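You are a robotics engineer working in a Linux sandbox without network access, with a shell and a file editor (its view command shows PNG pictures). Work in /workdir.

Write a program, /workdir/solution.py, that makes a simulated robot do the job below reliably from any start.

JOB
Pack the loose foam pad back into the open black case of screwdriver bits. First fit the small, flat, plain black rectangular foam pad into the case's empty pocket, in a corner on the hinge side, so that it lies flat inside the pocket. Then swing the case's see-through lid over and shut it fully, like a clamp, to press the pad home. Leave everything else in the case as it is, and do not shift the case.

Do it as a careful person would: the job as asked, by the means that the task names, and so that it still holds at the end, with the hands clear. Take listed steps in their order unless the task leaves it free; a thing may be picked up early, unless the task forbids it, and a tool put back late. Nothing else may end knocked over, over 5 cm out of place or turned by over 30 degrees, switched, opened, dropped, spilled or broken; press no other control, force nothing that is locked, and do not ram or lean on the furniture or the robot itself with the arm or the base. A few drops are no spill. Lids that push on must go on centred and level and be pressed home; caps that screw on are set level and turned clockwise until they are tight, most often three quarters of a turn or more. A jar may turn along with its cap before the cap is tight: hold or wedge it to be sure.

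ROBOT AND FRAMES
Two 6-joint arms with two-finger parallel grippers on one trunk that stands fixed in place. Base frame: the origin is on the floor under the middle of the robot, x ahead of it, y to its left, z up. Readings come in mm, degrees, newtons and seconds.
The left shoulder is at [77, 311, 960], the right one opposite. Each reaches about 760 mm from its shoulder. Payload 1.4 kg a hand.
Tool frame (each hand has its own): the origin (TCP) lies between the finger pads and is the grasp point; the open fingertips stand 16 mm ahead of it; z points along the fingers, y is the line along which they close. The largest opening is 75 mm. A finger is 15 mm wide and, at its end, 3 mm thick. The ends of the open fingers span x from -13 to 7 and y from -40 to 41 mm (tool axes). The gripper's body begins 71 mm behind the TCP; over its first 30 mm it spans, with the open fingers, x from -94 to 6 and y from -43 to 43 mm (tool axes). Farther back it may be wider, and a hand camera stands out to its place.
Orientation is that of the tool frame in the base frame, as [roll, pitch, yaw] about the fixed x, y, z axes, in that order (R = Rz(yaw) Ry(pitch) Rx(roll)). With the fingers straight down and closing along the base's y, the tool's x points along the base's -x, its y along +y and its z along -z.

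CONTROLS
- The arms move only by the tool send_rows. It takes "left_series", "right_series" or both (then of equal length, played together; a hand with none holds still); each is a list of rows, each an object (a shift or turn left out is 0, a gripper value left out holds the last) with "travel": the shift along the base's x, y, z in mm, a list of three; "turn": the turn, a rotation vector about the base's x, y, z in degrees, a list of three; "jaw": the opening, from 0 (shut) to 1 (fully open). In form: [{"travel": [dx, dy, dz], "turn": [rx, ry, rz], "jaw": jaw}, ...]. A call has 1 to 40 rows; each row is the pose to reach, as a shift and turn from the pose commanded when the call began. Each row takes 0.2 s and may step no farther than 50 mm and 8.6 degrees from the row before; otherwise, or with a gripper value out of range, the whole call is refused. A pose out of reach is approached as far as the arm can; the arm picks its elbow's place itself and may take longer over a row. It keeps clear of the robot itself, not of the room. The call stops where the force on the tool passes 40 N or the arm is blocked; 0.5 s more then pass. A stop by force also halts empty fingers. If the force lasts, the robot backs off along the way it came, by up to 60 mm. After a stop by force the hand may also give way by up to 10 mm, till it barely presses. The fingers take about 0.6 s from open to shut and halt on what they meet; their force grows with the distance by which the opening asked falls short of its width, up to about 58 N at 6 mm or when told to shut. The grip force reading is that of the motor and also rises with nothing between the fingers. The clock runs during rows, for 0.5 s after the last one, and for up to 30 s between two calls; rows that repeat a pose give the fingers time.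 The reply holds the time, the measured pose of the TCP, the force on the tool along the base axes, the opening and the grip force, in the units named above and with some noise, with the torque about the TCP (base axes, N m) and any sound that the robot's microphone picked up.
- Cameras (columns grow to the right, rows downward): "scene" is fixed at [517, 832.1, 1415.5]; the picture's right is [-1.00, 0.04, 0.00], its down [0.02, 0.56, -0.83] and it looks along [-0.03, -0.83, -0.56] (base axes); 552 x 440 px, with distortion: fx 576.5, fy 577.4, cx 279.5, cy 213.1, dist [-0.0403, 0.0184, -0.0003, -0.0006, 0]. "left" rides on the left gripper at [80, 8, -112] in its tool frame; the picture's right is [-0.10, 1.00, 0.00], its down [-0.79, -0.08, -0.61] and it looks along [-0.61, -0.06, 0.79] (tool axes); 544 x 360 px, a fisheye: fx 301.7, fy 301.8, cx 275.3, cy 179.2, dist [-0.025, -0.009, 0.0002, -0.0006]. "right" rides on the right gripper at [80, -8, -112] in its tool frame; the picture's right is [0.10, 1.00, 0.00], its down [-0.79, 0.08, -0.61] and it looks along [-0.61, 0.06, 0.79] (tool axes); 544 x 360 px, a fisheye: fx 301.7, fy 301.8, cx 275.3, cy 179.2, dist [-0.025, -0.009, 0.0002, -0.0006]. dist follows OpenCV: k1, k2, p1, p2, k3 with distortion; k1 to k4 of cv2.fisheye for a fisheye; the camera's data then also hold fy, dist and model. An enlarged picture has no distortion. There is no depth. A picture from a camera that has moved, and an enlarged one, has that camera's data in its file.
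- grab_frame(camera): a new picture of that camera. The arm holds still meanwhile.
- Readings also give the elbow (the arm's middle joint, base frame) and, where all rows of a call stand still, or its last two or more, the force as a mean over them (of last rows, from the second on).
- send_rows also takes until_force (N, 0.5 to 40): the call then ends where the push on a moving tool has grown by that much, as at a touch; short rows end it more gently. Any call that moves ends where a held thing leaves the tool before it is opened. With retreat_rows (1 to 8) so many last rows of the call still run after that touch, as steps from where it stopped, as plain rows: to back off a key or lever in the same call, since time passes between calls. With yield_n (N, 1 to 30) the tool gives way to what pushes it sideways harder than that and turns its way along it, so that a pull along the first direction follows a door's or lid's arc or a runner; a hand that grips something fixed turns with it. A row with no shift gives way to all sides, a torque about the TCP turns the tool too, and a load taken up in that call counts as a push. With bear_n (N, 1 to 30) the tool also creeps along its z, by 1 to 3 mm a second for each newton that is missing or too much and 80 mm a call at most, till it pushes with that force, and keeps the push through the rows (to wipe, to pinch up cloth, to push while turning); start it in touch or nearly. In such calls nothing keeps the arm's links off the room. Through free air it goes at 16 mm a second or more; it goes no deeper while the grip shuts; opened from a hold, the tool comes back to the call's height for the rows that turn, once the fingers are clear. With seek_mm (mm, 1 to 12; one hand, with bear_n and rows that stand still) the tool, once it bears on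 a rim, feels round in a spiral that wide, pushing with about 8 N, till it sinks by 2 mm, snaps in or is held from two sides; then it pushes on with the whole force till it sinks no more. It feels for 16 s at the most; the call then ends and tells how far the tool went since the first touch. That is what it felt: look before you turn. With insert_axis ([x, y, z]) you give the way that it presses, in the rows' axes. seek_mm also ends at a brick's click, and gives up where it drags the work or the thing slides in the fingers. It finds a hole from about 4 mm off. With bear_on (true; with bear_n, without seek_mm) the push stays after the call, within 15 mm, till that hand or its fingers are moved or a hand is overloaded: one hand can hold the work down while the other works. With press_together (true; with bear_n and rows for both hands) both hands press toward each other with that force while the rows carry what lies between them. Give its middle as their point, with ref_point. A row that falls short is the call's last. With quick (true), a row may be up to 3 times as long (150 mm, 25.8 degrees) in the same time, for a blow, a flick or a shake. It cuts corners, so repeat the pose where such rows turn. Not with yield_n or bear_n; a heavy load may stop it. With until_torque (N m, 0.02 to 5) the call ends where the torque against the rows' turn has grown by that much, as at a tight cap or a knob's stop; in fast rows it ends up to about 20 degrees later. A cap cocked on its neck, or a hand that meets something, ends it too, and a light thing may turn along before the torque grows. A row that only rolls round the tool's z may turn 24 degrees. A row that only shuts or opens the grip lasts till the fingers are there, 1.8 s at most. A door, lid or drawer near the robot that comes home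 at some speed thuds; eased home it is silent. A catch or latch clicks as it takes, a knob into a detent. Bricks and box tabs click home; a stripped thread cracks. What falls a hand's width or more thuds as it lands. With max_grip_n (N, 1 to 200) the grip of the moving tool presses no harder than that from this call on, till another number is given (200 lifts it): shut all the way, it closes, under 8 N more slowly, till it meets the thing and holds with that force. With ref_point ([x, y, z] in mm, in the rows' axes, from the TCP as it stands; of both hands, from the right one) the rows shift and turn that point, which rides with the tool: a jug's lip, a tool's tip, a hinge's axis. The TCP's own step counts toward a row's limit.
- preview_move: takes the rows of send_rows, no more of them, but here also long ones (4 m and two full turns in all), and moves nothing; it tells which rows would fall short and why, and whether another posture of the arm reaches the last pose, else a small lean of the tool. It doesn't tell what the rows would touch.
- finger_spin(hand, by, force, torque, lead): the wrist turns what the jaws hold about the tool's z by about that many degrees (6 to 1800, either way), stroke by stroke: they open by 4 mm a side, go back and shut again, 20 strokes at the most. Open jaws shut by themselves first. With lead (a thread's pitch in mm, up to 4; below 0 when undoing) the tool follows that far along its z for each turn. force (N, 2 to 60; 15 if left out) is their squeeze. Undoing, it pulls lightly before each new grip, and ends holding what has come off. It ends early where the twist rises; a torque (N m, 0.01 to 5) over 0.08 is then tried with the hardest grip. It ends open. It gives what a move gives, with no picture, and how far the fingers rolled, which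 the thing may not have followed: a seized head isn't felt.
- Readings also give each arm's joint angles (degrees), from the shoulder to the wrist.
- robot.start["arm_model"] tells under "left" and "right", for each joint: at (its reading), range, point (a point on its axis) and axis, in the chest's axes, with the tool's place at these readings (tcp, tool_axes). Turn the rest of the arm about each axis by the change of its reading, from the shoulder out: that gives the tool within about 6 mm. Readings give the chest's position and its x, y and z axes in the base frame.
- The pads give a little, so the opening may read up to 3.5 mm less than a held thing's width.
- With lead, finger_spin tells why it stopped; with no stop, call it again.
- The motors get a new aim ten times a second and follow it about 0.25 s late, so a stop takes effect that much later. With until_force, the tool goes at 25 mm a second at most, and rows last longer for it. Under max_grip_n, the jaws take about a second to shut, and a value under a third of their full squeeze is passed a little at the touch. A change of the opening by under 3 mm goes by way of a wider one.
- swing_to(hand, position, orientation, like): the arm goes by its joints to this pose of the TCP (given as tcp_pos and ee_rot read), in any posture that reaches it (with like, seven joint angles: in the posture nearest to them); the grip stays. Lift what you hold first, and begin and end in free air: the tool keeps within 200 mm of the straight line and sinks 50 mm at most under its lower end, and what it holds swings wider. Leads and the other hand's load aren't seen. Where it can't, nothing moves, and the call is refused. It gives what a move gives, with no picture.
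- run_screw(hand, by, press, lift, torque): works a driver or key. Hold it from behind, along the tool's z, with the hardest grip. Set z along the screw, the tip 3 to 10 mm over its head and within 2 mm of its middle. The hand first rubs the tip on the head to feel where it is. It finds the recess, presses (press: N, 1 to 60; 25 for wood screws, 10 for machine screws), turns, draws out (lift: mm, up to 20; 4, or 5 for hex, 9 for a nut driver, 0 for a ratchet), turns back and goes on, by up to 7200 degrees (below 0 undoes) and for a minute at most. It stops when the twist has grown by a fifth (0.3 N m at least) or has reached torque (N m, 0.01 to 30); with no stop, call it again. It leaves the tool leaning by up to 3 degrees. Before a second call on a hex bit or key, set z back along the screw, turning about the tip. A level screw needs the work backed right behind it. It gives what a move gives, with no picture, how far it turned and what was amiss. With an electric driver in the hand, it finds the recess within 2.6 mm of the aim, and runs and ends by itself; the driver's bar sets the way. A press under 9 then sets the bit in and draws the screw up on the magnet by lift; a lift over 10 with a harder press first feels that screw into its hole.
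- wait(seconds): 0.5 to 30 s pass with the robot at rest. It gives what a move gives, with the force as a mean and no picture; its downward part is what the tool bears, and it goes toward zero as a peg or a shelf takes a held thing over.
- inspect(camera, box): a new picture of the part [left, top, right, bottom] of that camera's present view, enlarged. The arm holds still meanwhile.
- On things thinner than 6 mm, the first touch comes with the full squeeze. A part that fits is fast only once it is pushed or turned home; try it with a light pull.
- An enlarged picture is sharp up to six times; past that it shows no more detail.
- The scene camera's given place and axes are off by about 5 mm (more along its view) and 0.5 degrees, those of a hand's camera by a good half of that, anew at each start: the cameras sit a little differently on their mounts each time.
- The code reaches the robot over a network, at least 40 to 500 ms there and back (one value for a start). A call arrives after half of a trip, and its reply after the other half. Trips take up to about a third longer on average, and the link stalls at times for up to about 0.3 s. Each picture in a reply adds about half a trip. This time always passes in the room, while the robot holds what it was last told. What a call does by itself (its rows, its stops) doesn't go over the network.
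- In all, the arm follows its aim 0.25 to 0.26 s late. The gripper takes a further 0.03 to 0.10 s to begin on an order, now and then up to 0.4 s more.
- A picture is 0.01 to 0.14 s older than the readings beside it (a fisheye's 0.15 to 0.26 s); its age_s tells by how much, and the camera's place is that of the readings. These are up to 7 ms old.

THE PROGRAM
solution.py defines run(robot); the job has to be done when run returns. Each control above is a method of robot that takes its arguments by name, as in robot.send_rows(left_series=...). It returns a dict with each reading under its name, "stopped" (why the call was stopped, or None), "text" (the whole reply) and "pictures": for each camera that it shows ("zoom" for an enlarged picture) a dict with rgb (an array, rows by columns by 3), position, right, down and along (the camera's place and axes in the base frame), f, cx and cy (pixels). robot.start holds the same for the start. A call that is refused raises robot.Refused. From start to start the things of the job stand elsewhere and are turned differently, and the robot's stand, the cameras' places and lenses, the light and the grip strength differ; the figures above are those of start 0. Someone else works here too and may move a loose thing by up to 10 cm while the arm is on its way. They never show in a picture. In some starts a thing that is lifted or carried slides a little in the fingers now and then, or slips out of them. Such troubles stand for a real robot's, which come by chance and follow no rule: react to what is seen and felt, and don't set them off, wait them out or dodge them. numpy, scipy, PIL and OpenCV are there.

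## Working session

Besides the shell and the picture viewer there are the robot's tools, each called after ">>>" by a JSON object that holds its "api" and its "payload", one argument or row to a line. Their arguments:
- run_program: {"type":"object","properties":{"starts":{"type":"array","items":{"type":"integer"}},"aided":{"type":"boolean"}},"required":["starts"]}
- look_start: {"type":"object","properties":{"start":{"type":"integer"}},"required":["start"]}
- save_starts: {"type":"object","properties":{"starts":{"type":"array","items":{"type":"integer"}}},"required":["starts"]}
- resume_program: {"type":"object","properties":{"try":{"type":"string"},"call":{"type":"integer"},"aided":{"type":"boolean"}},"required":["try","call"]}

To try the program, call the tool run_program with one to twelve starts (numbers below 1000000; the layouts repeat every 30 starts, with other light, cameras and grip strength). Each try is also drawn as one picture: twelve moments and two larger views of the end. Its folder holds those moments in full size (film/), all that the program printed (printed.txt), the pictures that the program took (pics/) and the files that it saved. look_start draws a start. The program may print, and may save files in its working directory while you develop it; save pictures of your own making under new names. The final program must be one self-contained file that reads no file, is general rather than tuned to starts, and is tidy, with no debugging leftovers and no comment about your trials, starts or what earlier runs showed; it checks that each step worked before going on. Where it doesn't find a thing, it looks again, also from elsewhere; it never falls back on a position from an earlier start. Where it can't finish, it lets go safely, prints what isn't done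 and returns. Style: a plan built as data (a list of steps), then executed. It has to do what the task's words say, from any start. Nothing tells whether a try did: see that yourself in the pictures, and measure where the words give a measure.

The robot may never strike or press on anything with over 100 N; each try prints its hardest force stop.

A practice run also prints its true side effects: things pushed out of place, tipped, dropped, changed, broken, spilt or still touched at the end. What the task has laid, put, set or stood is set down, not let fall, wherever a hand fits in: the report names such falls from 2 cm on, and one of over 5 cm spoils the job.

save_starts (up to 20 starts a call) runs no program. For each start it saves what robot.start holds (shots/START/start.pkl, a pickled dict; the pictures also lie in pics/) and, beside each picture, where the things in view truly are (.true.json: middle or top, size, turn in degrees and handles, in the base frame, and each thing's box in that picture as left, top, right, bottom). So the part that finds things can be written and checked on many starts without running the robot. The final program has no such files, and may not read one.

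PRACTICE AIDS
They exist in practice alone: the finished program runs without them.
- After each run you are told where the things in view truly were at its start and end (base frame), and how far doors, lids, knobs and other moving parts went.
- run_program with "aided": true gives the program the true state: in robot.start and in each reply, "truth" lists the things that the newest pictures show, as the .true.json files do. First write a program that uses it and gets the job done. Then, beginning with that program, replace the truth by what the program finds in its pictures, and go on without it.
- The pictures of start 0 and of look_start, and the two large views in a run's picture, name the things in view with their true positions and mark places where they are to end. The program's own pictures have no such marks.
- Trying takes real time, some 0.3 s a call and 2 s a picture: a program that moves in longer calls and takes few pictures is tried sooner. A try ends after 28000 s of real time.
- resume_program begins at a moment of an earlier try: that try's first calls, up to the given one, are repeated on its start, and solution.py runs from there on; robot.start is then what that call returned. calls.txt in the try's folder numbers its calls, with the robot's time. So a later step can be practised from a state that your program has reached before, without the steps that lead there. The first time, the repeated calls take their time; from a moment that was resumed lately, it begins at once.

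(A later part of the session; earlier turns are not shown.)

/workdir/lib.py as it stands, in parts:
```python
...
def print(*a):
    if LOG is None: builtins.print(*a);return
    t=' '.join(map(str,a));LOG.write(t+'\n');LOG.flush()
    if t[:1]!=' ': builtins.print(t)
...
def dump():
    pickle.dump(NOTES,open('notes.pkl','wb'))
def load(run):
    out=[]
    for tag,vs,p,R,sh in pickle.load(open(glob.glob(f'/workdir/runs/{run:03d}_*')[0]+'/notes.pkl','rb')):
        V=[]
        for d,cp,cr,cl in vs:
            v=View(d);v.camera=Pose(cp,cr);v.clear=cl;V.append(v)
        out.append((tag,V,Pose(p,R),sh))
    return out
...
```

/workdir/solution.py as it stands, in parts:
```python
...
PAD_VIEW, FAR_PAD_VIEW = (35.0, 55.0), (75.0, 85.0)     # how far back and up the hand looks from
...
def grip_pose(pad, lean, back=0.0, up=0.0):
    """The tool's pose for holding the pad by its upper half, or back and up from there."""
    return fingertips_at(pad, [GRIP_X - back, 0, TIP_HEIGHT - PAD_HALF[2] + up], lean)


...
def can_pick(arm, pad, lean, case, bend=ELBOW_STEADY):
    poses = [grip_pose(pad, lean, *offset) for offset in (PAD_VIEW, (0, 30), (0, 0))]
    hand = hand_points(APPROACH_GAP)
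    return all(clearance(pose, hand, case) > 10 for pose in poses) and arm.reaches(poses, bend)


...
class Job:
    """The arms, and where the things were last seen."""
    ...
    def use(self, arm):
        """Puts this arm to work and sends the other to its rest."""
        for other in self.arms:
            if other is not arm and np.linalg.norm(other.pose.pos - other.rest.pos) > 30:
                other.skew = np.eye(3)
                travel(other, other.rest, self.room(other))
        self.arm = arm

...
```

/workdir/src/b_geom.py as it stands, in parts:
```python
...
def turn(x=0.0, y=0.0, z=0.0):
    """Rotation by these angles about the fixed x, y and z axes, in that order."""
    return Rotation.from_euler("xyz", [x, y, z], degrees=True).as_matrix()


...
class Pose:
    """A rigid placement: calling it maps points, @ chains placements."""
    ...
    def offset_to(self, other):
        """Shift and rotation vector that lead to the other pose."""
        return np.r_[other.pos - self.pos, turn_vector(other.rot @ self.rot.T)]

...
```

>>> {"api": "run_program", "payload": {
  "starts": [93,94,95,96,97,98,99,100,101,102,103,104]
}}

```text
start 93: the program ran to its end; ended at 174 s after 112 calls; force stops 0; side effects: none; picture: runs/052_start93/film.png
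truly, at the start (base frame, mm): foam pad middle [485.0, 139.0, 724.0], turned 109.0 degrees; bit case pocket top [492.0, -90.0, 723.0], turned -90.0 degrees; bit case lid middle [557.0, -150.0, 778.0], turned to 123.8 degrees (shut 0.0, open 180.0); bit case middle [471.0, -160.0, 731.0], turned -90.0 degrees; blue brush middle [320.0, 513.0, 723.0], turned -82.0 degrees; plastic spudger middle [360.0, 510.0, 722.0], turned -94.0 degrees; small opening pick middle [440.0, -89.0, 733.0], turned -90.0 degrees; bit magnetiser middle [447.0, -90.0, 727.0], turned -90.0 degrees; alcohol pad middle [440.0, 500.0, 734.0], turned -90.0 degrees; power adapter middle [575.0, -150.0, 749.0], turned 0.0 degrees; microfibre cloth middle [374.0, 698.0, 721.0]
truly, at the end (base frame, mm): foam pad middle [493.0, -90.0, 727.0], turned 90.0 degrees; bit case pocket top [494.0, -90.0, 723.0], turned -91.0 degrees; bit case lid middle [469.0, -150.0, 753.0], turned to -0.0 degrees (shut 0.0, open 180.0); blue brush middle [320.0, 513.0, 723.0], turned -82.0 degrees; plastic spudger middle [360.0, 510.0, 722.0], turned -94.0 degrees; alcohol pad middle [440.0, 500.0, 734.0], turned -90.0 degrees; flat bit middle [433.0, -220.0, 737.0], turned -90.0 degrees; flat bit middle [433.0, -212.0, 737.0], turned -90.0 degrees; flat bit middle [445.0, -220.0, 737.0], turned -90.0 degrees; square bit middle [433.0, -204.0, 737.0], turned -90.0 degrees; flat bit middle [445.0, -212.0, 737.0], turned -90.0 degrees; flat bit middle [457.0, -220.0, 737.0], turned -90.0 degrees; square bit middle [433.0, -196.0, 737.0], turned -90.0 degrees; square bit middle [445.0, -204.0, 737.0], turned -90.0 degrees; flat bit middle [457.0, -212.0, 737.0], turned -90.0 degrees; flat bit middle [470.0, -221.0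, 737.0], turned -90.0 degrees
truly, parts that move: bit case lid turns from 0 (shut) to 180 (open) degrees: 123.8 at the start, -0 to 123.8 on the way, -0 at the end

start 94: the program ran to its end; ended at 185 s after 138 calls; force stops 0; side effects: none; picture: runs/052_start94/film.png
truly, at the start (base frame, mm): foam pad middle [510.0, 196.0, 724.0], turned -148.0 degrees; bit case pocket top [592.0, -40.0, 723.0], turned -90.0 degrees; bit case lid middle [657.0, -100.0, 778.0], turned to 123.8 degrees (shut 0.0, open 180.0); blue brush middle [420.0, 563.0, 723.0], turned -82.0 degrees; plastic spudger middle [460.0, 560.0, 722.0], turned -94.0 degrees; alcohol pad middle [540.0, 550.0, 734.0], turned -90.0 degrees; microfibre cloth middle [474.0, 748.0, 721.0]; small opening pick middle [540.0, -39.0, 733.0], turned -90.0 degrees; bit case middle [571.0, -110.0, 731.0], turned -90.0 degrees; bit magnetiser middle [547.0, -40.0, 727.0], turned -90.0 degrees
truly, at the end (base frame, mm): foam pad middle [591.0, -40.0, 727.0], turned -90.0 degrees; bit case pocket top [592.0, -40.0, 723.0], turned -90.0 degrees; bit case lid middle [568.0, -100.0, 753.0], turned to -0.0 degrees (shut 0.0, open 180.0); blue brush middle [420.0, 563.0, 723.0], turned -82.0 degrees; plastic spudger middle [460.0, 560.0, 722.0], turned -94.0 degrees; alcohol pad middle [540.0, 550.0, 734.0], turned -90.0 degrees; flat bit middle [533.0, -171.0, 737.0], turned -90.0 degrees; flat bit middle [533.0, -163.0, 737.0], turned -90.0 degrees; flat bit middle [545.0, -171.0, 737.0], turned -90.0 degrees; square bit middle [533.0, -155.0, 737.0], turned -90.0 degrees; flat bit middle [545.0, -163.0, 737.0], turned -90.0 degrees; square bit middle [533.0, -147.0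, 737.0], turned -90.0 degrees; flat bit middle [557.0, -171.0, 737.0], turned -90.0 degrees; square bit middle [545.0, -155.0, 737.0], turned -90.0 degrees; square bit middle [533.0, -139.0, 737.0], turned -90.0 degrees; flat bit middle [557.0, -163.0, 737.0], turned -90.0 degrees
truly, parts that move: bit case lid turns from 0 (shut) to 180 (open) degrees: 123.8 at the start, -0 to 123.9 on the way, -0 at the end
bring the pad to the case: the pad needs another grip

start 95: the program ran to its end; ended at 175 s after 150 calls; force stops 0; side effects: none; picture: runs/052_start95/film.png
truly, at the start (base frame, mm): foam pad middle [521.0, -6.0, 724.0], turned -123.0 degrees; bit case pocket top [542.0, -90.0, 723.0], turned -90.0 degrees; bit case lid middle [607.0, -150.0, 778.0], turned to 123.8 degrees (shut 0.0, open 180.0); blue brush middle [370.0, 513.0, 723.0], turned -82.0 degrees; plastic spudger middle [410.0, 510.0, 722.0], turned -94.0 degrees; alcohol pad middle [490.0, 500.0, 734.0], turned -90.0 degrees; bit case middle [521.0, -160.0, 731.0], turned -90.0 degrees; small opening pick middle [490.0, -89.0, 733.0], turned -90.0 degrees; microfibre cloth middle [424.0, 698.0, 721.0]; bit magnetiser middle [497.0, -90.0, 727.0], turned -90.0 degrees; power adapter middle [625.0, -150.0, 749.0], turned 0.0 degrees; star pillow middle [663.0, 745.0, 755.0]
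truly, at the end (base frame, mm): foam pad middle [544.0, -89.0, 727.0], turned -89.0 degrees; bit case pocket top [544.0, -89.0, 723.0], turned -90.0 degrees; bit case lid middle [520.0, -149.0, 753.0], turned to -0.0 degrees (shut 0.0, open 180.0); blue brush middle [370.0, 513.0, 723.0], turned -82.0 degrees; plastic spudger middle [410.0, 510.0, 722.0], turned -94.0 degrees; alcohol pad middle [490.0, 500.0, 734.0], turned -90.0 degrees; flat bit middle [484.0, -219.0, 737.0], turned -90.0 degrees; flat bit middle [484.0, -211.0, 737.0], turned -90.0 degrees; flat bit middle [496.0, -219.0, 737.0], turned -90.0 degrees; square bit middle [484.0, -203.0, 737.0], turned -90.0 degrees; flat bit middle [496.0, -211.0, 737.0], turned -90.0 degrees; square bit middle [484.0, -195.0, 737.0], turned -90.0 degrees; flat bit middle [508.0, -220.0, 737.0], turned -90.0 degrees; square bit middle [496.0, -203.0, 737.0], turned -90.0 degrees; square bit middle [484.0, -187.0, 737.0], turned -90.0 degrees; flat bit middle [508.0, -212.0, 737.0], turned -90.0 degrees
truly, parts that move: bit case lid turns from 0 (shut) to 180 (open) degrees: 123.8 at the start, -0 to 123.8 on the way, -0 at the end
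bring the pad to the case: the pad needs another grip

start 96: the program ran to its end; ended at 120 s after 92 calls; force stops 0; side effects: none; picture: runs/052_start96/film.png
truly, at the start (base frame, mm): foam pad middle [514.0, 245.0, 724.0], turned 20.0 degrees; bit case pocket top [542.0, 10.0, 723.0], turned -90.0 degrees; bit case lid middle [607.0, -50.0, 778.0], turned to 123.8 degrees (shut 0.0, open 180.0); small opening pick middle [490.0, 11.0, 733.0], turned -90.0 degrees; bit case middle [521.0, -60.0, 731.0], turned -90.0 degrees; bit magnetiser middle [497.0, 10.0, 727.0], turned -90.0 degrees; blue brush middle [370.0, 613.0, 723.0], turned -82.0 degrees; plastic spudger middle [410.0, 610.0, 722.0], turned -94.0 degrees; power adapter middle [625.0, -50.0, 749.0], turned 0.0 degrees; alcohol pad middle [490.0, 600.0, 734.0], turned -90.0 degrees
truly, at the end (base frame, mm): foam pad middle [541.0, 10.0, 727.0], turned 90.0 degrees; bit case pocket top [542.0, 10.0, 723.0], turned -90.0 degrees; bit case lid middle [518.0, -50.0, 753.0], turned to -0.0 degrees (shut 0.0, open 180.0); alcohol pad middle [490.0, 600.0, 734.0], turned -90.0 degrees; flat bit middle [483.0, -121.0, 737.0], turned -90.0 degrees; flat bit middle [483.0, -113.0, 737.0], turned -90.0 degrees; flat bit middle [495.0, -121.0, 737.0], turned -90.0 degrees; flat bit middle [495.0, -113.0, 737.0], turned -90.0 degrees; square bit middle [483.0, -105.0, 737.0], turned -90.0 degrees; flat bit middle [507.0, -121.0, 737.0], turned -90.0 degrees; solid state drive middle [470.0, -700.0, 727.0], turned -92.0 degrees; square bit middle [495.0, -105.0, 737.0], turned -90.0 degrees; square bit middle [483.0, -97.0, 737.0], turned -90.0 degrees; flat bit middle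 [507.0, -113.0, 737.0], turned -90.0 degrees; flat bit middle [520.0, -121.0, 737.0], turned -90.0 degrees; laptop battery middle [380.0, -740.0, 728.0], turned -89.0 degrees
truly, parts that move: bit case lid turns from 0 (shut) to 180 (open) degrees: 123.8 at the start, -0 to 123.9 on the way, -0 at the end

start 97: the program ran to its end; ended at 154 s after 93 calls; force stops 0; side effects: none; picture: runs/052_start97/film.png
truly, at the start (base frame, mm): foam pad middle [471.0, 242.0, 724.0], turned -127.0 degrees; bit case pocket top [492.0, -40.0, 723.0], turned -90.0 degrees; bit case lid middle [557.0, -100.0, 778.0], turned to 123.8 degrees (shut 0.0, open 180.0); blue brush middle [320.0, 563.0, 723.0], turned -82.0 degrees; bit case middle [471.0, -110.0, 731.0], turned -90.0 degrees; plastic spudger middle [360.0, 560.0, 722.0], turned -94.0 degrees; small opening pick middle [440.0, -39.0, 733.0], turned -90.0 degrees; bit magnetiser middle [447.0, -40.0, 727.0], turned -90.0 degrees; alcohol pad middle [440.0, 550.0, 734.0], turned -90.0 degrees; power adapter middle [575.0, -100.0, 749.0], turned 0.0 degrees; microfibre cloth middle [374.0, 748.0, 721.0]
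truly, at the end (base frame, mm): foam pad middle [491.0, -39.0, 727.0], turned -90.0 degrees; bit case pocket top [493.0, -40.0, 723.0], turned -90.0 degrees; bit case lid middle [469.0, -100.0, 753.0], turned to -0.0 degrees (shut 0.0, open 180.0); blue brush middle [320.0, 563.0, 723.0], turned -82.0 degrees; plastic spudger middle [360.0, 560.0, 722.0], turned -94.0 degrees; alcohol pad middle [440.0, 550.0, 734.0], turned -90.0 degrees; flat bit middle [433.0, -170.0, 737.0], turned -90.0 degrees; flat bit middle [445.0, -170.0, 737.0], turned -90.0 degrees; flat bit middle [433.0, -162.0, 737.0], turned -90.0 degrees; flat bit middle [457.0, -170.0, 737.0], turned -90.0 degrees; flat bit middle [445.0, -162.0, 737.0], turned -90.0 degrees; square bit middle [433.0, -154.0, 737.0], turned -90.0 degrees; flat bit middle [457.0, -162.0, 737.0], turned -90.0 degrees; square bit middle [445.0, -154.0, 737.0], turned -90.0 degrees; flat bit middle [470.0, -170.0, 737.0], turned -90.0 degrees; square bit middle [433.0, -146.0, 737.0], turned -90.0 degrees
truly, parts that move: bit case lid turns from 0 (shut) to 180 (open) degrees: 123.8 at the start, -0 to 123.8 on the way, -0 at the end

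start 98: the program ran to its end; ended at 220 s after 148 calls; force stops 0; side effects: none; picture: runs/052_start98/film.png
truly, at the start (base frame, mm): foam pad middle [457.0, 83.0, 724.0], turned -114.0 degrees; bit case pocket top [542.0, -90.0, 723.0], turned -90.0 degrees; bit case lid middle [607.0, -150.0, 778.0], turned to 123.8 degrees (shut 0.0, open 180.0); blue brush middle [370.0, 513.0, 723.0], turned -82.0 degrees; plastic spudger middle [410.0, 510.0, 722.0], turned -94.0 degrees; bit case middle [521.0, -160.0, 731.0], turned -90.0 degrees; small opening pick middle [490.0, -89.0, 733.0], turned -90.0 degrees; alcohol pad middle [490.0, 500.0, 734.0], turned -90.0 degrees; bit magnetiser middle [497.0, -90.0, 727.0], turned -90.0 degrees; power adapter middle [625.0, -150.0, 749.0], turned 0.0 degrees; microfibre cloth middle [424.0, 698.0, 721.0]
truly, at the end (base frame, mm): foam pad middle [543.0, -90.0, 727.0], turned -90.0 degrees; bit case pocket top [543.0, -90.0, 723.0], turned -90.0 degrees; bit case lid middle [519.0, -150.0, 753.0], turned to -0.0 degrees (shut 0.0, open 180.0); blue brush middle [370.0, 513.0, 723.0], turned -82.0 degrees; plastic spudger middle [410.0, 510.0, 722.0], turned -94.0 degrees; alcohol pad middle [490.0, 500.0, 734.0], turned -90.0 degrees; flat bit middle [483.0, -220.0, 737.0], turned -90.0 degrees; flat bit middle [483.0, -212.0, 737.0], turned -90.0 degrees; flat bit middle [495.0, -220.0, 737.0], turned -90.0 degrees; square bit middle [483.0, -204.0, 737.0], turned -90.0 degrees; flat bit middle [495.0, -212.0, 737.0], turned -90.0 degrees; square bit middle [483.0, -196.0, 737.0], turned -90.0 degrees; flat bit middle [508.0, -220.0, 737.0], turned -90.0 degrees; square bit middle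 [495.0, -204.0, 737.0], turned -90.0 degrees; square bit middle [483.0, -188.0, 737.0], turned -90.0 degrees; flat bit middle [508.0, -212.0, 737.0], turned -90.0 degrees
truly, parts that move: bit case lid turns from 0 (shut) to 180 (open) degrees: 123.8 at the start, -0 to 123.8 on the way, -0 at the end
grip the pad: the pad is not where it should be
bring the pad to the case: the pad needs another grip

start 99: the program ran to its end; ended at 122 s after 92 calls; force stops 0; side effects: none; picture: runs/052_start99/film.png
truly, at the start (base frame, mm): foam pad middle [468.0, 124.0, 724.0], turned -86.0 degrees; bit case pocket top [542.0, -90.0, 723.0], turned -90.0 degrees; bit case lid middle [607.0, -150.0, 778.0], turned to 123.8 degrees (shut 0.0, open 180.0); blue brush middle [370.0, 513.0, 723.0], turned -82.0 degrees; plastic spudger middle [410.0, 510.0, 722.0], turned -94.0 degrees; alcohol pad middle [490.0, 500.0, 734.0], turned -90.0 degrees; microfibre cloth middle [424.0, 698.0, 721.0]; small opening pick middle [490.0, -89.0, 733.0], turned -90.0 degrees; bit magnetiser middle [497.0, -90.0, 727.0], turned -90.0 degrees; bit case middle [521.0, -160.0, 731.0], turned -90.0 degrees; power adapter middle [625.0, -150.0, 749.0], turned 0.0 degrees; star pillow middle [663.0, 745.0, 755.0]
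truly, at the end (base frame, mm): foam pad middle [541.0, -89.0, 727.0], turned -90.0 degrees; bit case pocket top [542.0, -90.0, 723.0], turned -90.0 degrees; bit case lid middle [519.0, -150.0, 753.0], turned to -0.0 degrees (shut 0.0, open 180.0); blue brush middle [370.0, 513.0, 723.0], turned -82.0 degrees; plastic spudger middle [410.0, 510.0, 722.0], turned -94.0 degrees; alcohol pad middle [490.0, 500.0, 734.0], turned -90.0 degrees; flat bit middle [483.0, -221.0, 737.0], turned -90.0 degrees; flat bit middle [483.0, -213.0, 737.0], turned -90.0 degrees; flat bit middle [495.0, -221.0, 737.0], turned -90.0 degrees; square bit middle [483.0, -205.0, 737.0], turned -90.0 degrees; flat bit middle [495.0, -213.0, 737.0], turned -90.0 degrees; square bit middle [483.0, -197.0, 737.0], turned -90.0 degrees; flat bit middle [507.0, -221.0, 737.0], turned -90.0 degrees; square bit middle [495.0, -205.0, 737.0], turned -90.0 degrees; flat bit middle [507.0, -213.0, 737.0], turned -90.0 degrees; square bit middle [483.0, -189.0, 737.0], turned -90.0 degrees
truly, parts that move: bit case lid turns from 0 (shut) to 180 (open) degrees: 123.8 at the start, -0 to 123.8 on the way, -0 at the end

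start 100: the program ran to its end; ended at 191 s after 165 calls; force stops 0; side effects: none; picture: runs/052_start100/film.png
truly, at the start (base frame, mm): foam pad middle [553.0, 239.0, 724.0], turned -6.0 degrees; bit case pocket top [542.0, 10.0, 723.0], turned -90.0 degrees; bit case lid middle [607.0, -50.0, 778.0], turned to 123.8 degrees (shut 0.0, open 180.0); bit case middle [521.0, -60.0, 731.0], turned -90.0 degrees; blue brush middle [370.0, 613.0, 723.0], turned -82.0 degrees; small opening pick middle [490.0, 11.0, 733.0], turned -90.0 degrees; bit magnetiser middle [497.0, 10.0, 727.0], turned -90.0 degrees; plastic spudger middle [410.0, 610.0, 722.0], turned -94.0 degrees; power adapter middle [625.0, -50.0, 749.0], turned 0.0 degrees; alcohol pad middle [490.0, 600.0, 734.0], turned -90.0 degrees; microfibre cloth middle [424.0, 798.0, 721.0]
truly, at the end (base frame, mm): foam pad middle [541.0, 9.0, 727.0], turned -90.0 degrees; bit case pocket top [542.0, 10.0, 723.0], turned -90.0 degrees; bit case lid middle [518.0, -50.0, 753.0], turned to -0.0 degrees (shut 0.0, open 180.0); blue brush middle [370.0, 613.0, 723.0], turned -82.0 degrees; plastic spudger middle [410.0, 610.0, 722.0], turned -94.0 degrees; alcohol pad middle [490.0, 600.0, 734.0], turned -90.0 degrees; flat bit middle [483.0, -121.0, 737.0], turned -90.0 degrees; flat bit middle [483.0, -113.0, 737.0], turned -90.0 degrees; flat bit middle [495.0, -121.0, 737.0], turned -90.0 degrees; square bit middle [483.0, -105.0, 737.0], turned -90.0 degrees; flat bit middle [495.0, -113.0, 737.0], turned -90.0 degrees; flat bit middle [507.0, -121.0, 737.0], turned -90.0 degrees; square bit middle [495.0, -105.0, 737.0], turned -90.0 degrees; square bit middle [483.0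, -97.0, 737.0], turned -90.0 degrees; flat bit middle [507.0, -113.0, 737.0], turned -90.0 degrees; flat bit middle [519.0, -121.0, 737.0], turned -90.0 degrees
truly, parts that move: bit case lid turns from 0 (shut) to 180 (open) degrees: 123.8 at the start, -0 to 123.8 on the way, -0 at the end; near controller right stick turns from -22 (shut) to 22 (open) degrees: -0 at the start, -0 to -0 on the way, -0 at the end; near controller left stick turns from -22 (shut) to 22 (open) degrees: -0 at the start, -0 to -0 on the way, -0 at the end
bring the pad to the case: the pad needs another grip

start 101: the program ran to its end; ended at 137 s after 87 calls; force stops 0; side effects: none; picture: runs/052_start101/film.png
truly, at the start (base frame, mm): foam pad middle [459.0, 183.0, 724.0], turned -20.0 degrees; bit case pocket top [542.0, -40.0, 723.0], turned -90.0 degrees; bit case lid middle [607.0, -100.0, 778.0], turned to 123.8 degrees (shut 0.0, open 180.0); small opening pick middle [490.0, -39.0, 733.0], turned -90.0 degrees; bit magnetiser middle [497.0, -40.0, 727.0], turned -90.0 degrees; bit case middle [521.0, -110.0, 731.0], turned -90.0 degrees; power adapter middle [625.0, -100.0, 749.0], turned 0.0 degrees
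truly, at the end (base frame, mm): foam pad middle [542.0, -40.0, 727.0], turned -90.0 degrees; bit case pocket top [543.0, -40.0, 723.0], turned -90.0 degrees; bit case lid middle [519.0, -100.0, 753.0], turned to -0.0 degrees (shut 0.0, open 180.0); blue brush middle [370.0, 563.0, 723.0], turned -82.0 degrees; plastic spudger middle [410.0, 560.0, 722.0], turned -94.0 degrees; alcohol pad middle [490.0, 550.0, 734.0], turned -90.0 degrees; flat bit middle [483.0, -171.0, 737.0], turned -90.0 degrees; flat bit middle [483.0, -163.0, 737.0], turned -90.0 degrees; flat bit middle [495.0, -171.0, 737.0], turned -90.0 degrees; square bit middle [483.0, -155.0, 737.0], turned -90.0 degrees; flat bit middle [495.0, -163.0, 737.0], turned -90.0 degrees; flat bit middle [508.0, -171.0, 737.0], turned -90.0 degrees; square bit middle [483.0, -147.0, 737.0], turned -90.0 degrees; square bit middle [495.0, -155.0, 737.0], turned -90.0 degrees; flat bit middle [508.0, -163.0, 737.0], turned -90.0 degrees; flat bit middle [520.0, -171.0, 737.0], turned -90.0 degrees
truly, parts that move: bit case lid turns from 0 (shut) to 180 (open) degrees: 123.8 at the start, -0 to 123.8 on the way, -0 at the end

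start 102: the program ran to its end; ended at 161 s after 99 calls; force stops 0; side effects: none; picture: runs/052_start102/film.png
truly, at the start (base frame, mm): foam pad middle [490.0, 101.0, 724.0], turned 84.0 degrees; bit case pocket top [542.0, -90.0, 723.0], turned -90.0 degrees; bit case lid middle [607.0, -150.0, 778.0], turned to 123.8 degrees (shut 0.0, open 180.0); blue brush middle [370.0, 513.0, 723.0], turned -82.0 degrees; plastic spudger middle [410.0, 510.0, 722.0], turned -94.0 degrees; bit case middle [521.0, -160.0, 731.0], turned -90.0 degrees; small opening pick middle [490.0, -89.0, 733.0], turned -90.0 degrees; alcohol pad middle [490.0, 500.0, 734.0], turned -90.0 degrees; bit magnetiser middle [497.0, -90.0, 727.0], turned -90.0 degrees; power adapter middle [625.0, -150.0, 749.0], turned 0.0 degrees; microfibre cloth middle [424.0, 698.0, 721.0]
truly, at the end (base frame, mm): foam pad middle [542.0, -90.0, 727.0], turned 91.0 degrees; bit case pocket top [543.0, -90.0, 723.0], turned -90.0 degrees; bit case lid middle [519.0, -150.0, 753.0], turned to -0.0 degrees (shut 0.0, open 180.0); blue brush middle [370.0, 513.0, 723.0], turned -82.0 degrees; plastic spudger middle [410.0, 510.0, 722.0], turned -94.0 degrees; alcohol pad middle [490.0, 500.0, 734.0], turned -90.0 degrees; flat bit middle [483.0, -221.0, 737.0], turned -90.0 degrees; flat bit middle [483.0, -213.0, 737.0], turned -90.0 degrees; flat bit middle [495.0, -221.0, 737.0], turned -90.0 degrees; square bit middle [483.0, -205.0, 737.0], turned -90.0 degrees; flat bit middle [495.0, -213.0, 737.0], turned -90.0 degrees; square bit middle [483.0, -197.0, 737.0], turned -90.0 degrees; flat bit middle [507.0, -221.0, 737.0], turned -90.0 degrees; square bit middle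 [495.0, -205.0, 737.0], turned -90.0 degrees; flat bit middle [507.0, -213.0, 737.0], turned -90.0 degrees; square bit middle [483.0, -189.0, 737.0], turned -90.0 degrees
truly, parts that move: bit case lid turns from 0 (shut) to 180 (open) degrees: 123.8 at the start, -0 to 123.8 on the way, -0 at the end

start 103: the program ran to its end; ended at 172 s after 133 calls; force stops 0; side effects: none; picture: runs/052_start103/film.png
truly, at the start (base frame, mm): foam pad middle [589.0, 187.0, 724.0], turned -49.0 degrees; bit case pocket top [592.0, 10.0, 723.0], turned -90.0 degrees; bit case lid middle [657.0, -50.0, 778.0], turned to 123.8 degrees (shut 0.0, open 180.0); blue brush middle [420.0, 613.0, 723.0], turned -82.0 degrees; plastic spudger middle [460.0, 610.0, 722.0], turned -94.0 degrees; alcohol pad middle [540.0, 600.0, 734.0], turned -90.0 degrees; microfibre cloth middle [474.0, 798.0, 721.0]; small opening pick middle [540.0, 11.0, 733.0], turned -90.0 degrees; bit magnetiser middle [547.0, 10.0, 727.0], turned -90.0 degrees; bit case middle [571.0, -60.0, 731.0], turned -90.0 degrees
truly, at the end (base frame, mm): foam pad middle [593.0, 9.0, 727.0], turned -91.0 degrees; bit case pocket top [592.0, 10.0, 723.0], turned -90.0 degrees; bit case lid middle [568.0, -50.0, 753.0], turned to -0.0 degrees (shut 0.0, open 180.0); blue brush middle [420.0, 613.0, 723.0], turned -82.0 degrees; plastic spudger middle [460.0, 610.0, 722.0], turned -94.0 degrees; alcohol pad middle [540.0, 600.0, 734.0], turned -90.0 degrees; flat bit middle [533.0, -121.0, 737.0], turned -90.0 degrees; flat bit middle [533.0, -113.0, 737.0], turned -90.0 degrees; flat bit middle [545.0, -121.0, 737.0], turned -90.0 degrees; square bit middle [533.0,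 -105.0, 737.0], turned -90.0 degrees; flat bit middle [545.0, -113.0, 737.0], turned -90.0 degrees; flat bit middle [557.0, -121.0, 737.0], turned -90.0 degrees; laptop battery middle [430.0, -740.0, 728.0], turned -89.0 degrees
truly, parts that move: bit case lid turns from 0 (shut) to 180 (open) degrees: 123.8 at the start, -0 to 123.8 on the way, -0 at the end; near controller right stick turns from -22 (shut) to 22 (open) degrees: -0 at the start, -0 to -0 on the way, -0 at the end; near controller left stick turns from -22 (shut) to 22 (open) degrees: -0 at the start, -0 to -0 on the way, -0 at the end

start 104: the program ran to its end; ended at 564 s after 440 calls; force stops 0; side effects: none; picture: runs/052_start104/film.png
truly, at the start (base frame, mm): foam pad middle [394.0, 152.0, 724.0], turned 153.0 degrees; bit case pocket top [492.0, -40.0, 723.0], turned -90.0 degrees; bit case lid middle [557.0, -100.0, 778.0], turned to 123.8 degrees (shut 0.0, open 180.0); small opening pick middle [440.0, -39.0, 733.0], turned -90.0 degrees; bit magnetiser middle [447.0, -40.0, 727.0], turned -90.0 degrees; bit case middle [471.0, -110.0, 731.0], turned -90.0 degrees; power adapter middle [575.0, -100.0, 749.0], turned 0.0 degrees; dropper cap middle [743.0, 338.0, 789.0], turned 0.0 degrees
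truly, at the end (base frame, mm): foam pad middle [491.0, -41.0, 727.0], turned 89.0 degrees; bit case pocket top [492.0, -40.0, 723.0], turned -90.0 degrees; bit case lid middle [468.0, -100.0, 753.0], turned to -0.0 degrees (shut 0.0, open 180.0); blue brush middle [320.0, 563.0, 723.0], turned -82.0 degrees; plastic spudger middle [360.0, 560.0, 722.0], turned -94.0 degrees; alcohol pad middle [440.0, 550.0, 734.0], turned -90.0 degrees; flat bit middle [433.0, -171.0, 737.0], turned -90.0 degrees; flat bit middle [445.0, -171.0, 737.0], turned -90.0 degrees; flat bit middle [433.0, -163.0, 737.0], turned -90.0 degrees; flat bit middle [445.0, -163.0, 737.0], turned -90.0 degrees; flat bit middle [457.0, -171.0, 737.0], turned -90.0 degrees; square bit middle [433.0, -155.0, 737.0], turned -90.0 degrees; flat bit middle [457.0, -163.0, 737.0], turned -90.0 degrees; square bit middle [445.0, -155.0, 737.0], turned -90.0 degrees; flat bit middle [470.0, -171.0, 737.0], turned -90.0 degrees; square bit middle [433.0, -147.0, 737.0], turned -90.0 degrees
truly, parts that move: bit case lid turns from 0 (shut) to 180 (open) degrees: 123.8 at the start, -0 to 123.8 on the way, -0 at the end
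grip the pad: the fingers do not hold the pad
grip the pad: the fingers do not hold the pad
grip the pad: the fingers do not hold the pad
grip the pad: the fingers do not hold the pad
grip the pad: the fingers do not hold the pad
grip the pad: the fingers do not hold the pad
grip the pad: the fingers do not hold the pad
grip the pad: the fingers do not hold the pad
grip the pad: the fingers do not hold the pad
grip the pad: the fingers do not hold the pad
```

```bash
cd /workdir; cmp final.py solution.py && echo same; sed -n 1,75p runs/052_start104/calls.txt | awk '{printf "%s:%s:%s  ",$1,$2,substr($4,1,4)}'; echo; ls runs/052_start104/pics/*.png | head -50 | xargs -n1 basename | tr '\n' ' '
```

```text
same
1:0.2:grab  2:0.5:insp  3:0.9:grab  4:1.3:insp  5:1.7:grab  6:3.8:insp  7:4.6:grab  8:9.5:insp  9:12.6:send  10:13.6:send  11:15.9:send  12:19.1:send  13:19.3:grab  14:19.6:insp  15:20.0:grab  16:21.7:insp  17:23.0:send  18:23.9:send  19:26.1:send  20:26.3:grab  21:26.7:insp  22:27.1:grab  23:28.7:insp  24:30.0:send  25:30.2:grab  26:30.6:insp  27:31.7:send  28:32.6:send  29:32.9:grab  30:33.2:insp  31:34.3:send  32:34.6:grab  33:34.9:insp  34:36.0:send  35:36.2:grab  36:36.6:insp  37:37.7:send  38:38.0:grab  39:38.3:insp  40:39.4:send  41:40.4:send  42:44.1:send  43:45.0:send  44:46.2:send  45:50.6:send  46:50.8:grab  47:53.0:insp  48:53.6:grab  49:58.5:insp  50:59.9:send  51:61.0:send  52:65.4:send  53:65.6:grab  54:66.0:insp  55:66.3:grab  56:68.0:insp  57:69.3:send  58:69.5:grab  59:69.9:insp  60:71.0:send  61:71.9:send  62:72.1:grab  63:72.5:insp  64:73.7:send  65:73.9:grab  66:74.2:insp  67:75.4:send  68:75.6:grab  69:76.0:insp  70:77.1:send  71:77.3:grab  72:77.7:insp  73:78.8:send  74:79.7:send  75:83.2:send  
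000_left.png 000_right.png 000_scene.png 001_right.png 002_zoom.png 003_left.png 004_zoom.png 005_scene.png 006_zoom.png 007_scene.png 008_zoom.png 015_right.png 016_zoom.png 017_right.png 018_zoom.png 023_right.png 024_zoom.png 025_right.png 026_zoom.png 028_right.png 029_zoom.png 033_right.png 034_zoom.png 036_right.png 037_zoom.png 039_right.png 040_zoom.png 043_right.png 044_zoom.png 053_scene.png 054_zoom.png 055_scene.png 056_zoom.png 062_right.png 063_zoom.png 064_right.png 065_zoom.png 067_right.png 068_zoom.png 072_right.png 073_zoom.png 075_right.png 076_zoom.png 078_right.png 079_zoom.png 082_right.png 083_zoom.png 092_scene.png 093_zoom.png 094_scene.png 
```

View /workdir/runs/052_start104/film.png

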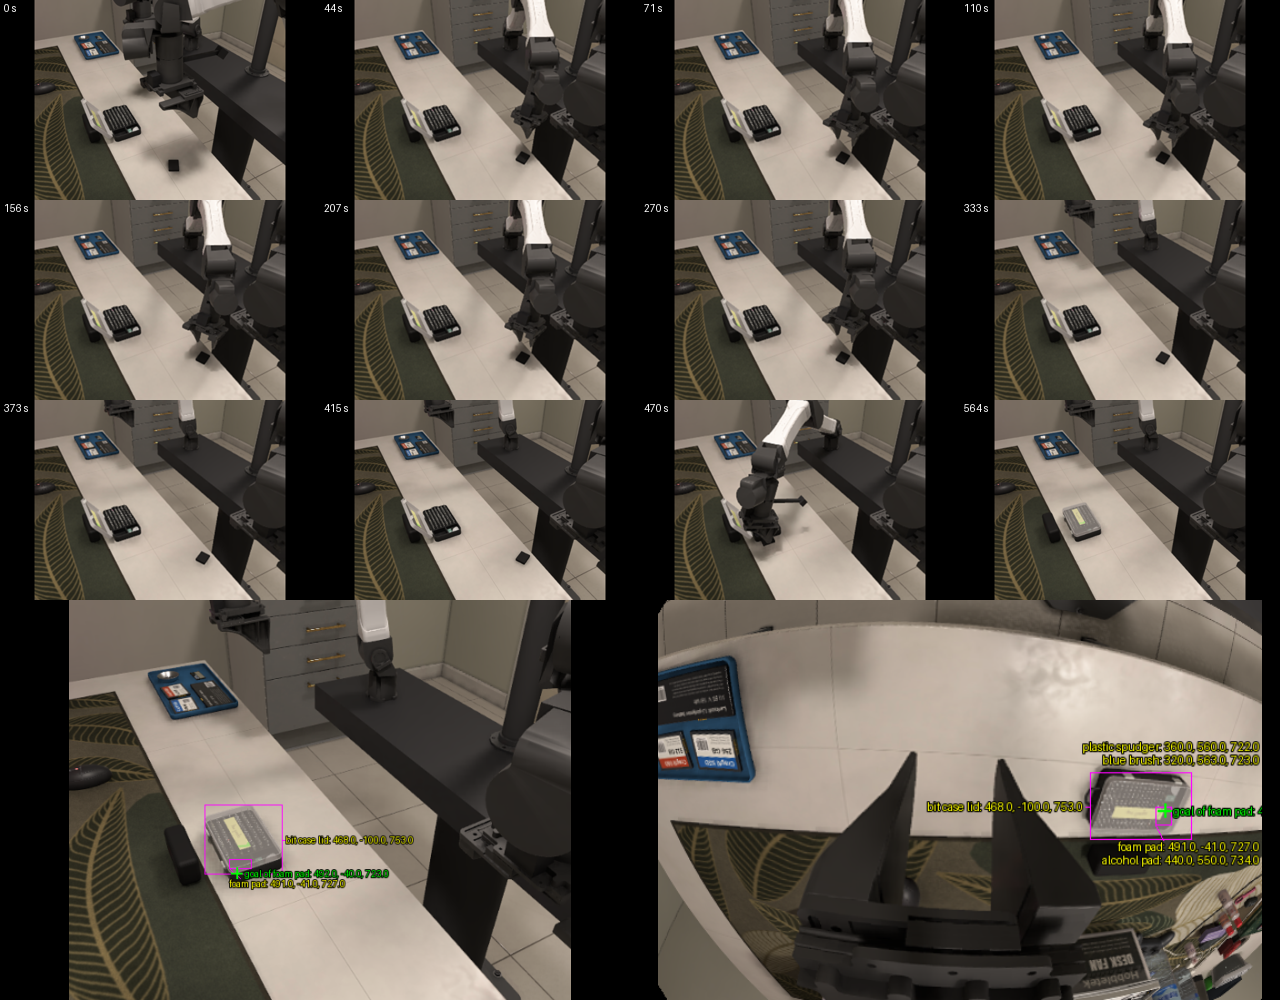

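```bash
cd /workdir; python - <<'E'
from PIL import Image, ImageDraw
import json
d='runs/052_start104/pics/'
names=['029_zoom','034_zoom','037_zoom','040_zoom','044_zoom','043_right']
W,H=440,400
im=Image.new('RGB',(W*3,H*2))
for i,n in enumerate(names):
    a=Image.open(d+n+'.png').convert('RGB'); a.thumbnail((W,H))
    a=a.point(lambda v:int(255*(v/255)**0.7))
    im.paste(a,((i%3)*W,(i//3)*H)); ImageDraw.Draw(im).text(((i%3)*W+4,(i//3)*H+4),n,fill=(255,255,0))
im.save('pics/a.png')
import glob
for f in sorted(glob.glob(d+'*_right.json'))[:24]:
    j=json.load(open(f));print(f[-14:-11],j['position'],j['along'])
E
```

```text
000 [214.8, -164.3, 1102.7] [0.6125, 0.0673, -0.7876]
001 [214.9, -164.4, 1102.7] [0.6126, 0.0672, -0.7875]
015 [325.2, 13.6, 873.6] [0.3303, 0.7792, -0.5326]
017 [325.2, 13.6, 873.6] [0.3303, 0.7793, -0.5326]
023 [158.1, 87.5, 881.0] [0.7291, 0.4798, -0.488]
025 [158.1, 87.5, 881.0] [0.7292, 0.4799, -0.4879]
028 [163.5, 93.0, 873.2] [0.727, 0.4843, -0.4866]
033 [163.7, 93.3, 873.2] [0.7273, 0.4845, -0.4862]
036 [163.8, 93.3, 873.2] [0.7274, 0.4845, -0.4861]
039 [163.9, 93.4, 873.2] [0.7275, 0.4844, -0.486]
043 [164.0, 93.4, 873.1] [0.7275, 0.4844, -0.4859]
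062 [170.3, 96.0, 876.1] [0.7207, 0.4481, -0.5289]
064 [170.2, 96.0, 876.1] [0.7207, 0.4481, -0.529]
067 [175.9, 100.9, 867.5] [0.7243, 0.4605, -0.5131]
072 [176.0, 101.0, 867.5] [0.7244, 0.4606, -0.5129]
075 [176.1, 101.0, 867.0] [0.7239, 0.4605, -0.5137]
078 [176.2, 101.0, 867.0] [0.724, 0.4605, -0.5136]
082 [176.2, 101.0, 866.9] [0.724, 0.4605, -0.5135]
101 [170.7, 96.1, 877.0] [0.7172, 0.4503, -0.5318]
103 [170.7, 96.1, 877.0] [0.7172, 0.4503, -0.5318]
106 [176.9, 102.0, 866.2] [0.7196, 0.4649, -0.5158]
111 [177.6, 102.7, 866.6] [0.7181, 0.4667, -0.5163]
114 [178.0, 103.7, 866.1] [0.7185, 0.4676, -0.5149]
117 [178.1, 103.8, 866.1] [0.7186, 0.4676, -0.5148]
```

View /workdir/pics/a.png

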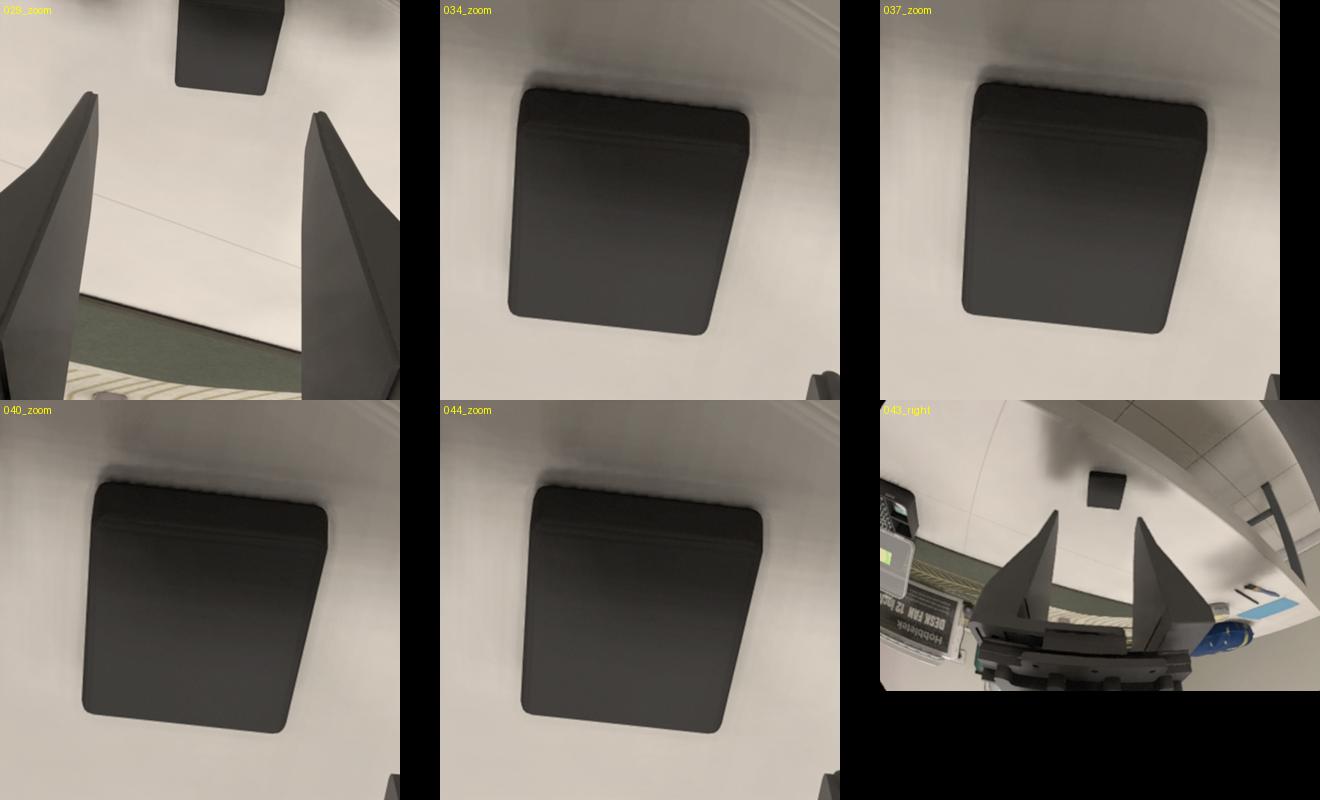

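```bash
cd /workdir; cat > probe.py <<'E'
import numpy as np
def run(robot):
    s=robot.start
    print(s['stopped'],[l for l in s['text'].split('\n') if not l.startswith(('left_','chest'))])
    r=robot.preview_move(right_series=[{"travel":[0,0,-10]},{"travel":[0,0,-40]}])
    print({k:v for k,v in r.items() if k not in('pictures','truth')})
    r=robot.preview_move(right_series=[{"travel":[30,0,20]},{"travel":[60,0,40]}])
    print({k:v for k,v in r.items() if k not in('pictures','truth')})
    r=robot.grab_frame(camera='right')
    print([(t['name'],t.get('top') or t.get('centre'),t.get('yaw')) for t in r.get('truth',[]) if 'foam' in t['name']])
E
cp probe.py solution.py
```

```text
(no output)
```

>>> {"api": "resume_program", "payload": {
  "try": "052_start104",
  "call": 24,
  "aided": true
}}

```text
start 104: the program ran to its end; ended at 31 s after 3 calls; force stops 0; side effects: none; picture: runs/053_start104/film.png
truly, at the start (base frame, mm): foam pad middle [394.0, 152.0, 724.0], turned 153.0 degrees; bit case pocket top [492.0, -40.0, 723.0], turned -90.0 degrees; bit case lid middle [557.0, -100.0, 778.0], turned to 123.8 degrees (shut 0.0, open 180.0); small opening pick middle [440.0, -39.0, 733.0], turned -90.0 degrees; bit magnetiser middle [447.0, -40.0, 727.0], turned -90.0 degrees; bit case middle [471.0, -110.0, 731.0], turned -90.0 degrees; power adapter middle [575.0, -100.0, 749.0], turned 0.0 degrees; dropper cap middle [743.0, 338.0, 789.0], turned 0.0 degrees
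truly, at the end (base frame, mm): foam pad middle [300.0, 167.0, 724.0], turned 118.0 degrees; bit case pocket top [492.0, -40.0, 723.0], turned -90.0 degrees; bit case lid middle [557.0, -100.0, 778.0], turned to 123.8 degrees (shut 0.0, open 180.0); small opening pick middle [440.0, -39.0, 733.0], turned -90.0 degrees; bit magnetiser middle [447.0, -40.0, 727.0], turned -90.0 degrees; cross bit middle [433.0, -67.0, 737.0], turned -90.0 degrees; cross bit middle [433.0, -75.0, 737.0], turned -90.0 degrees; cross bit middle [445.0, -67.0, 737.0], turned -90.0 degrees; cross bit middle [433.0, -83.0, 737.0], turned -90.0 degrees; cross bit middle [445.0, -75.0, 737.0], turned -90.0 degrees; cross bit middle [458.0, -67.0, 737.0], turned -90.0 degrees; star bit middle [433.0, -91.0, 737.0], turned -90.0 degrees; cross bit middle [445.0, -83.0, 737.0], turned -90.0 degrees; cross bit middle [458.0, -75.0, 737.0], turned -90.0 degrees; cross bit middle [470.0, -67.0, 737.0], turned -90.0 degrees; star bit middle [433.0, -99.0, 737.0], turned -90.0 degrees
truly, parts that move: bit case lid turns from 0 (shut) to 180 (open) degrees: 123.8 at the start, 123.8 to 123.8 on the way, 123.8 at the end
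None ['t: 29.9', 'right_tcp_pos: [261.7, 158.3, 803.0]', 'right_ee_rot: [179.2, 23.1, -150.6]', 'right_contact_force: [-1.8, -4.7, 0.7]', 'right_moment: [0.0, 0.0, -0.05]', 'right_finger_gap: 48.2', 'right_finger_force: 0.1', 'right_joint angles: [67.8, 49.2, 0.0, 75.4, 36.5, 103.5, 36.1]', 'right_elbow: [142.7, -97.0, 1134.3]', "right hand out of reach, approached as far as the arm can: row 2 (row 2: the arm would meet the robot's body; short by 12.0 mm and 0.0 degrees)", "right joints allow a turn about the tool's z of: [80.0, -80.0]"]
{'stopped': None, 'text': "right hand would fall short: row 1, 2 (row 1: the arm would meet the robot's body; short by 10.0 mm and 0.0 degrees; no clear posture reaches the last pose from here; it does with the tool turned by [-7.0, 13.0, 0.0] degrees about the base axes)", 'right hand would fall short': "row 1, 2 (row 1: the arm would meet the robot's body; short by 10.0 mm and 0.0 degrees; no clear posture reaches the last pose from here; it does with the tool turned by [-7.0, 13.0, 0.0] degrees about the base axes)"}
{'stopped': None, 'text': 'every row is in reach', 'every row is in reach': ''}
[('foam pad', [300.0, 167.0, 724.0], 118.0)]
```

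```bash
cd /workdir; cp final.py solution.py; grep -l "keep\|clear of\|itself" runs/*/log.txt | head; grep -h "!!" runs/0[3-4]*/log.txt | cut -c1-150 | grep -v click | sed 's/[0-9.]\+/N/g' | sort | uniq -c | sort -rn | head
```

```text
      5   !! send_rows stopped in row N (right hand): the held thing left the tool; the commanded pose is now the measured one [] t N [([N, -N, N
      3   !! send_rows stopped in row N (left hand): the held thing left the tool; the commanded pose is now the measured one [] t N [([N, N, N
      2   !! send_rows stopped in row N (right hand): the held thing left the tool; the commanded pose is now the measured one [] t N [([N, N, N
      2   !! send_rows stopped in row N (left hand): the held thing left the tool; the commanded pose is now the measured one [] t N [([N, N, N]
      1   !! send_rows stopped in row N (left hand): the held thing left the tool; the commanded pose is now the measured one [] t N [([N, -N, N
```

```bash
cd /workdir; cat src/b_geom.py | sed -n 1,200p | grep -nE "def |class "; cat > probe.py <<'E'
import sys;sys.path.insert(0,'/workdir')
from lib import *
def run(robot):
    job=Job(robot);job.use(None)
    case=Pose([492,-40,720]);rng=np.random.default_rng(1);out=[]
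    while len(out)<450:
        pad=Pose([rng.uniform(275,380),rng.uniform(-60,340),724.5],turn(z=rng.uniform(-180,180)))
        arm=job.arms[rng.integers(2)];lean=rng.choice([8,14,20,26,32,38])
        if not can_pick(arm,pad,lean,case): continue
        poses=[grip_pose(pad,lean,-100,100)]+[grip_pose(pad,lean,*o) for o in (PAD_VIEW,(0,0))]
        rows=[dict(travel=o[:3].tolist(),turn=o[3:].tolist()) for o in (arm.command.offset_to(p) for p in poses[1:])]
        t=robot.preview_move(**{arm.side+'_series':rows})['text']
        out.append((arm.side,lean,pad.pos,pad.heading,t))
    pickle.dump(out,open('prev.pkl','wb'))
E
cp probe.py solution.py
```

```text
3:def turn(x=0.0, y=0.0, z=0.0):
8:def turn_vector(rot):
12:def turn_by(vector):
16:def unit(v):
20:def grid(*axes):
25:class Pose:
28:    def __init__(self, pos=(0.0, 0.0, 0.0), rot=np.eye(3)):
31:    def __call__(self, points):
34:    def __matmul__(self, other):
37:    def inverse(self):
40:    def shifted(self, shift):
43:    def offset_to(self, other):
47:    def moved(self, offset):
50:    def way_to(self, other, stride, swing=6.0):
57:    def heading(self):
61:    def slant(self):
```

>>> {"api": "run_program", "payload": {
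  "starts": [104],
  "aided": true
}}

```text
start 104: the program ran to its end; ended at 118 s after 452 calls; force stops 0; side effects: none; picture: runs/054_start104/film.png
truly, at the start (base frame, mm): foam pad middle [394.0, 152.0, 724.0], turned 153.0 degrees; bit case pocket top [492.0, -40.0, 723.0], turned -90.0 degrees; bit case lid middle [557.0, -100.0, 778.0], turned to 123.8 degrees (shut 0.0, open 180.0); small opening pick middle [440.0, -39.0, 733.0], turned -90.0 degrees; bit magnetiser middle [447.0, -40.0, 727.0], turned -90.0 degrees; bit case middle [471.0, -110.0, 731.0], turned -90.0 degrees; power adapter middle [575.0, -100.0, 749.0], turned 0.0 degrees; dropper cap middle [743.0, 338.0, 789.0], turned 0.0 degrees
truly, at the end (base frame, mm): foam pad middle [394.0, 152.0, 724.0], turned 153.0 degrees; bit case pocket top [492.0, -40.0, 723.0], turned -90.0 degrees; bit case lid middle [557.0, -100.0, 778.0], turned to 123.8 degrees (shut 0.0, open 180.0); blue brush middle [320.0, 563.0, 723.0], turned -82.0 degrees; plastic spudger middle [360.0, 560.0, 722.0], turned -94.0 degrees; alcohol pad middle [440.0, 550.0, 734.0], turned -90.0 degrees; bit case middle [471.0, -110.0, 731.0], turned -90.0 degrees; microfibre cloth middle [374.0, 748.0, 721.0]
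truly, parts that move: bit case lid turns from 0 (shut) to 180 (open) degrees: 123.8 at the start, 123.8 to 123.8 on the way, 123.8 at the end
    travel right 0.0 0.0 8
    travel left 0.0 0.0 9
```

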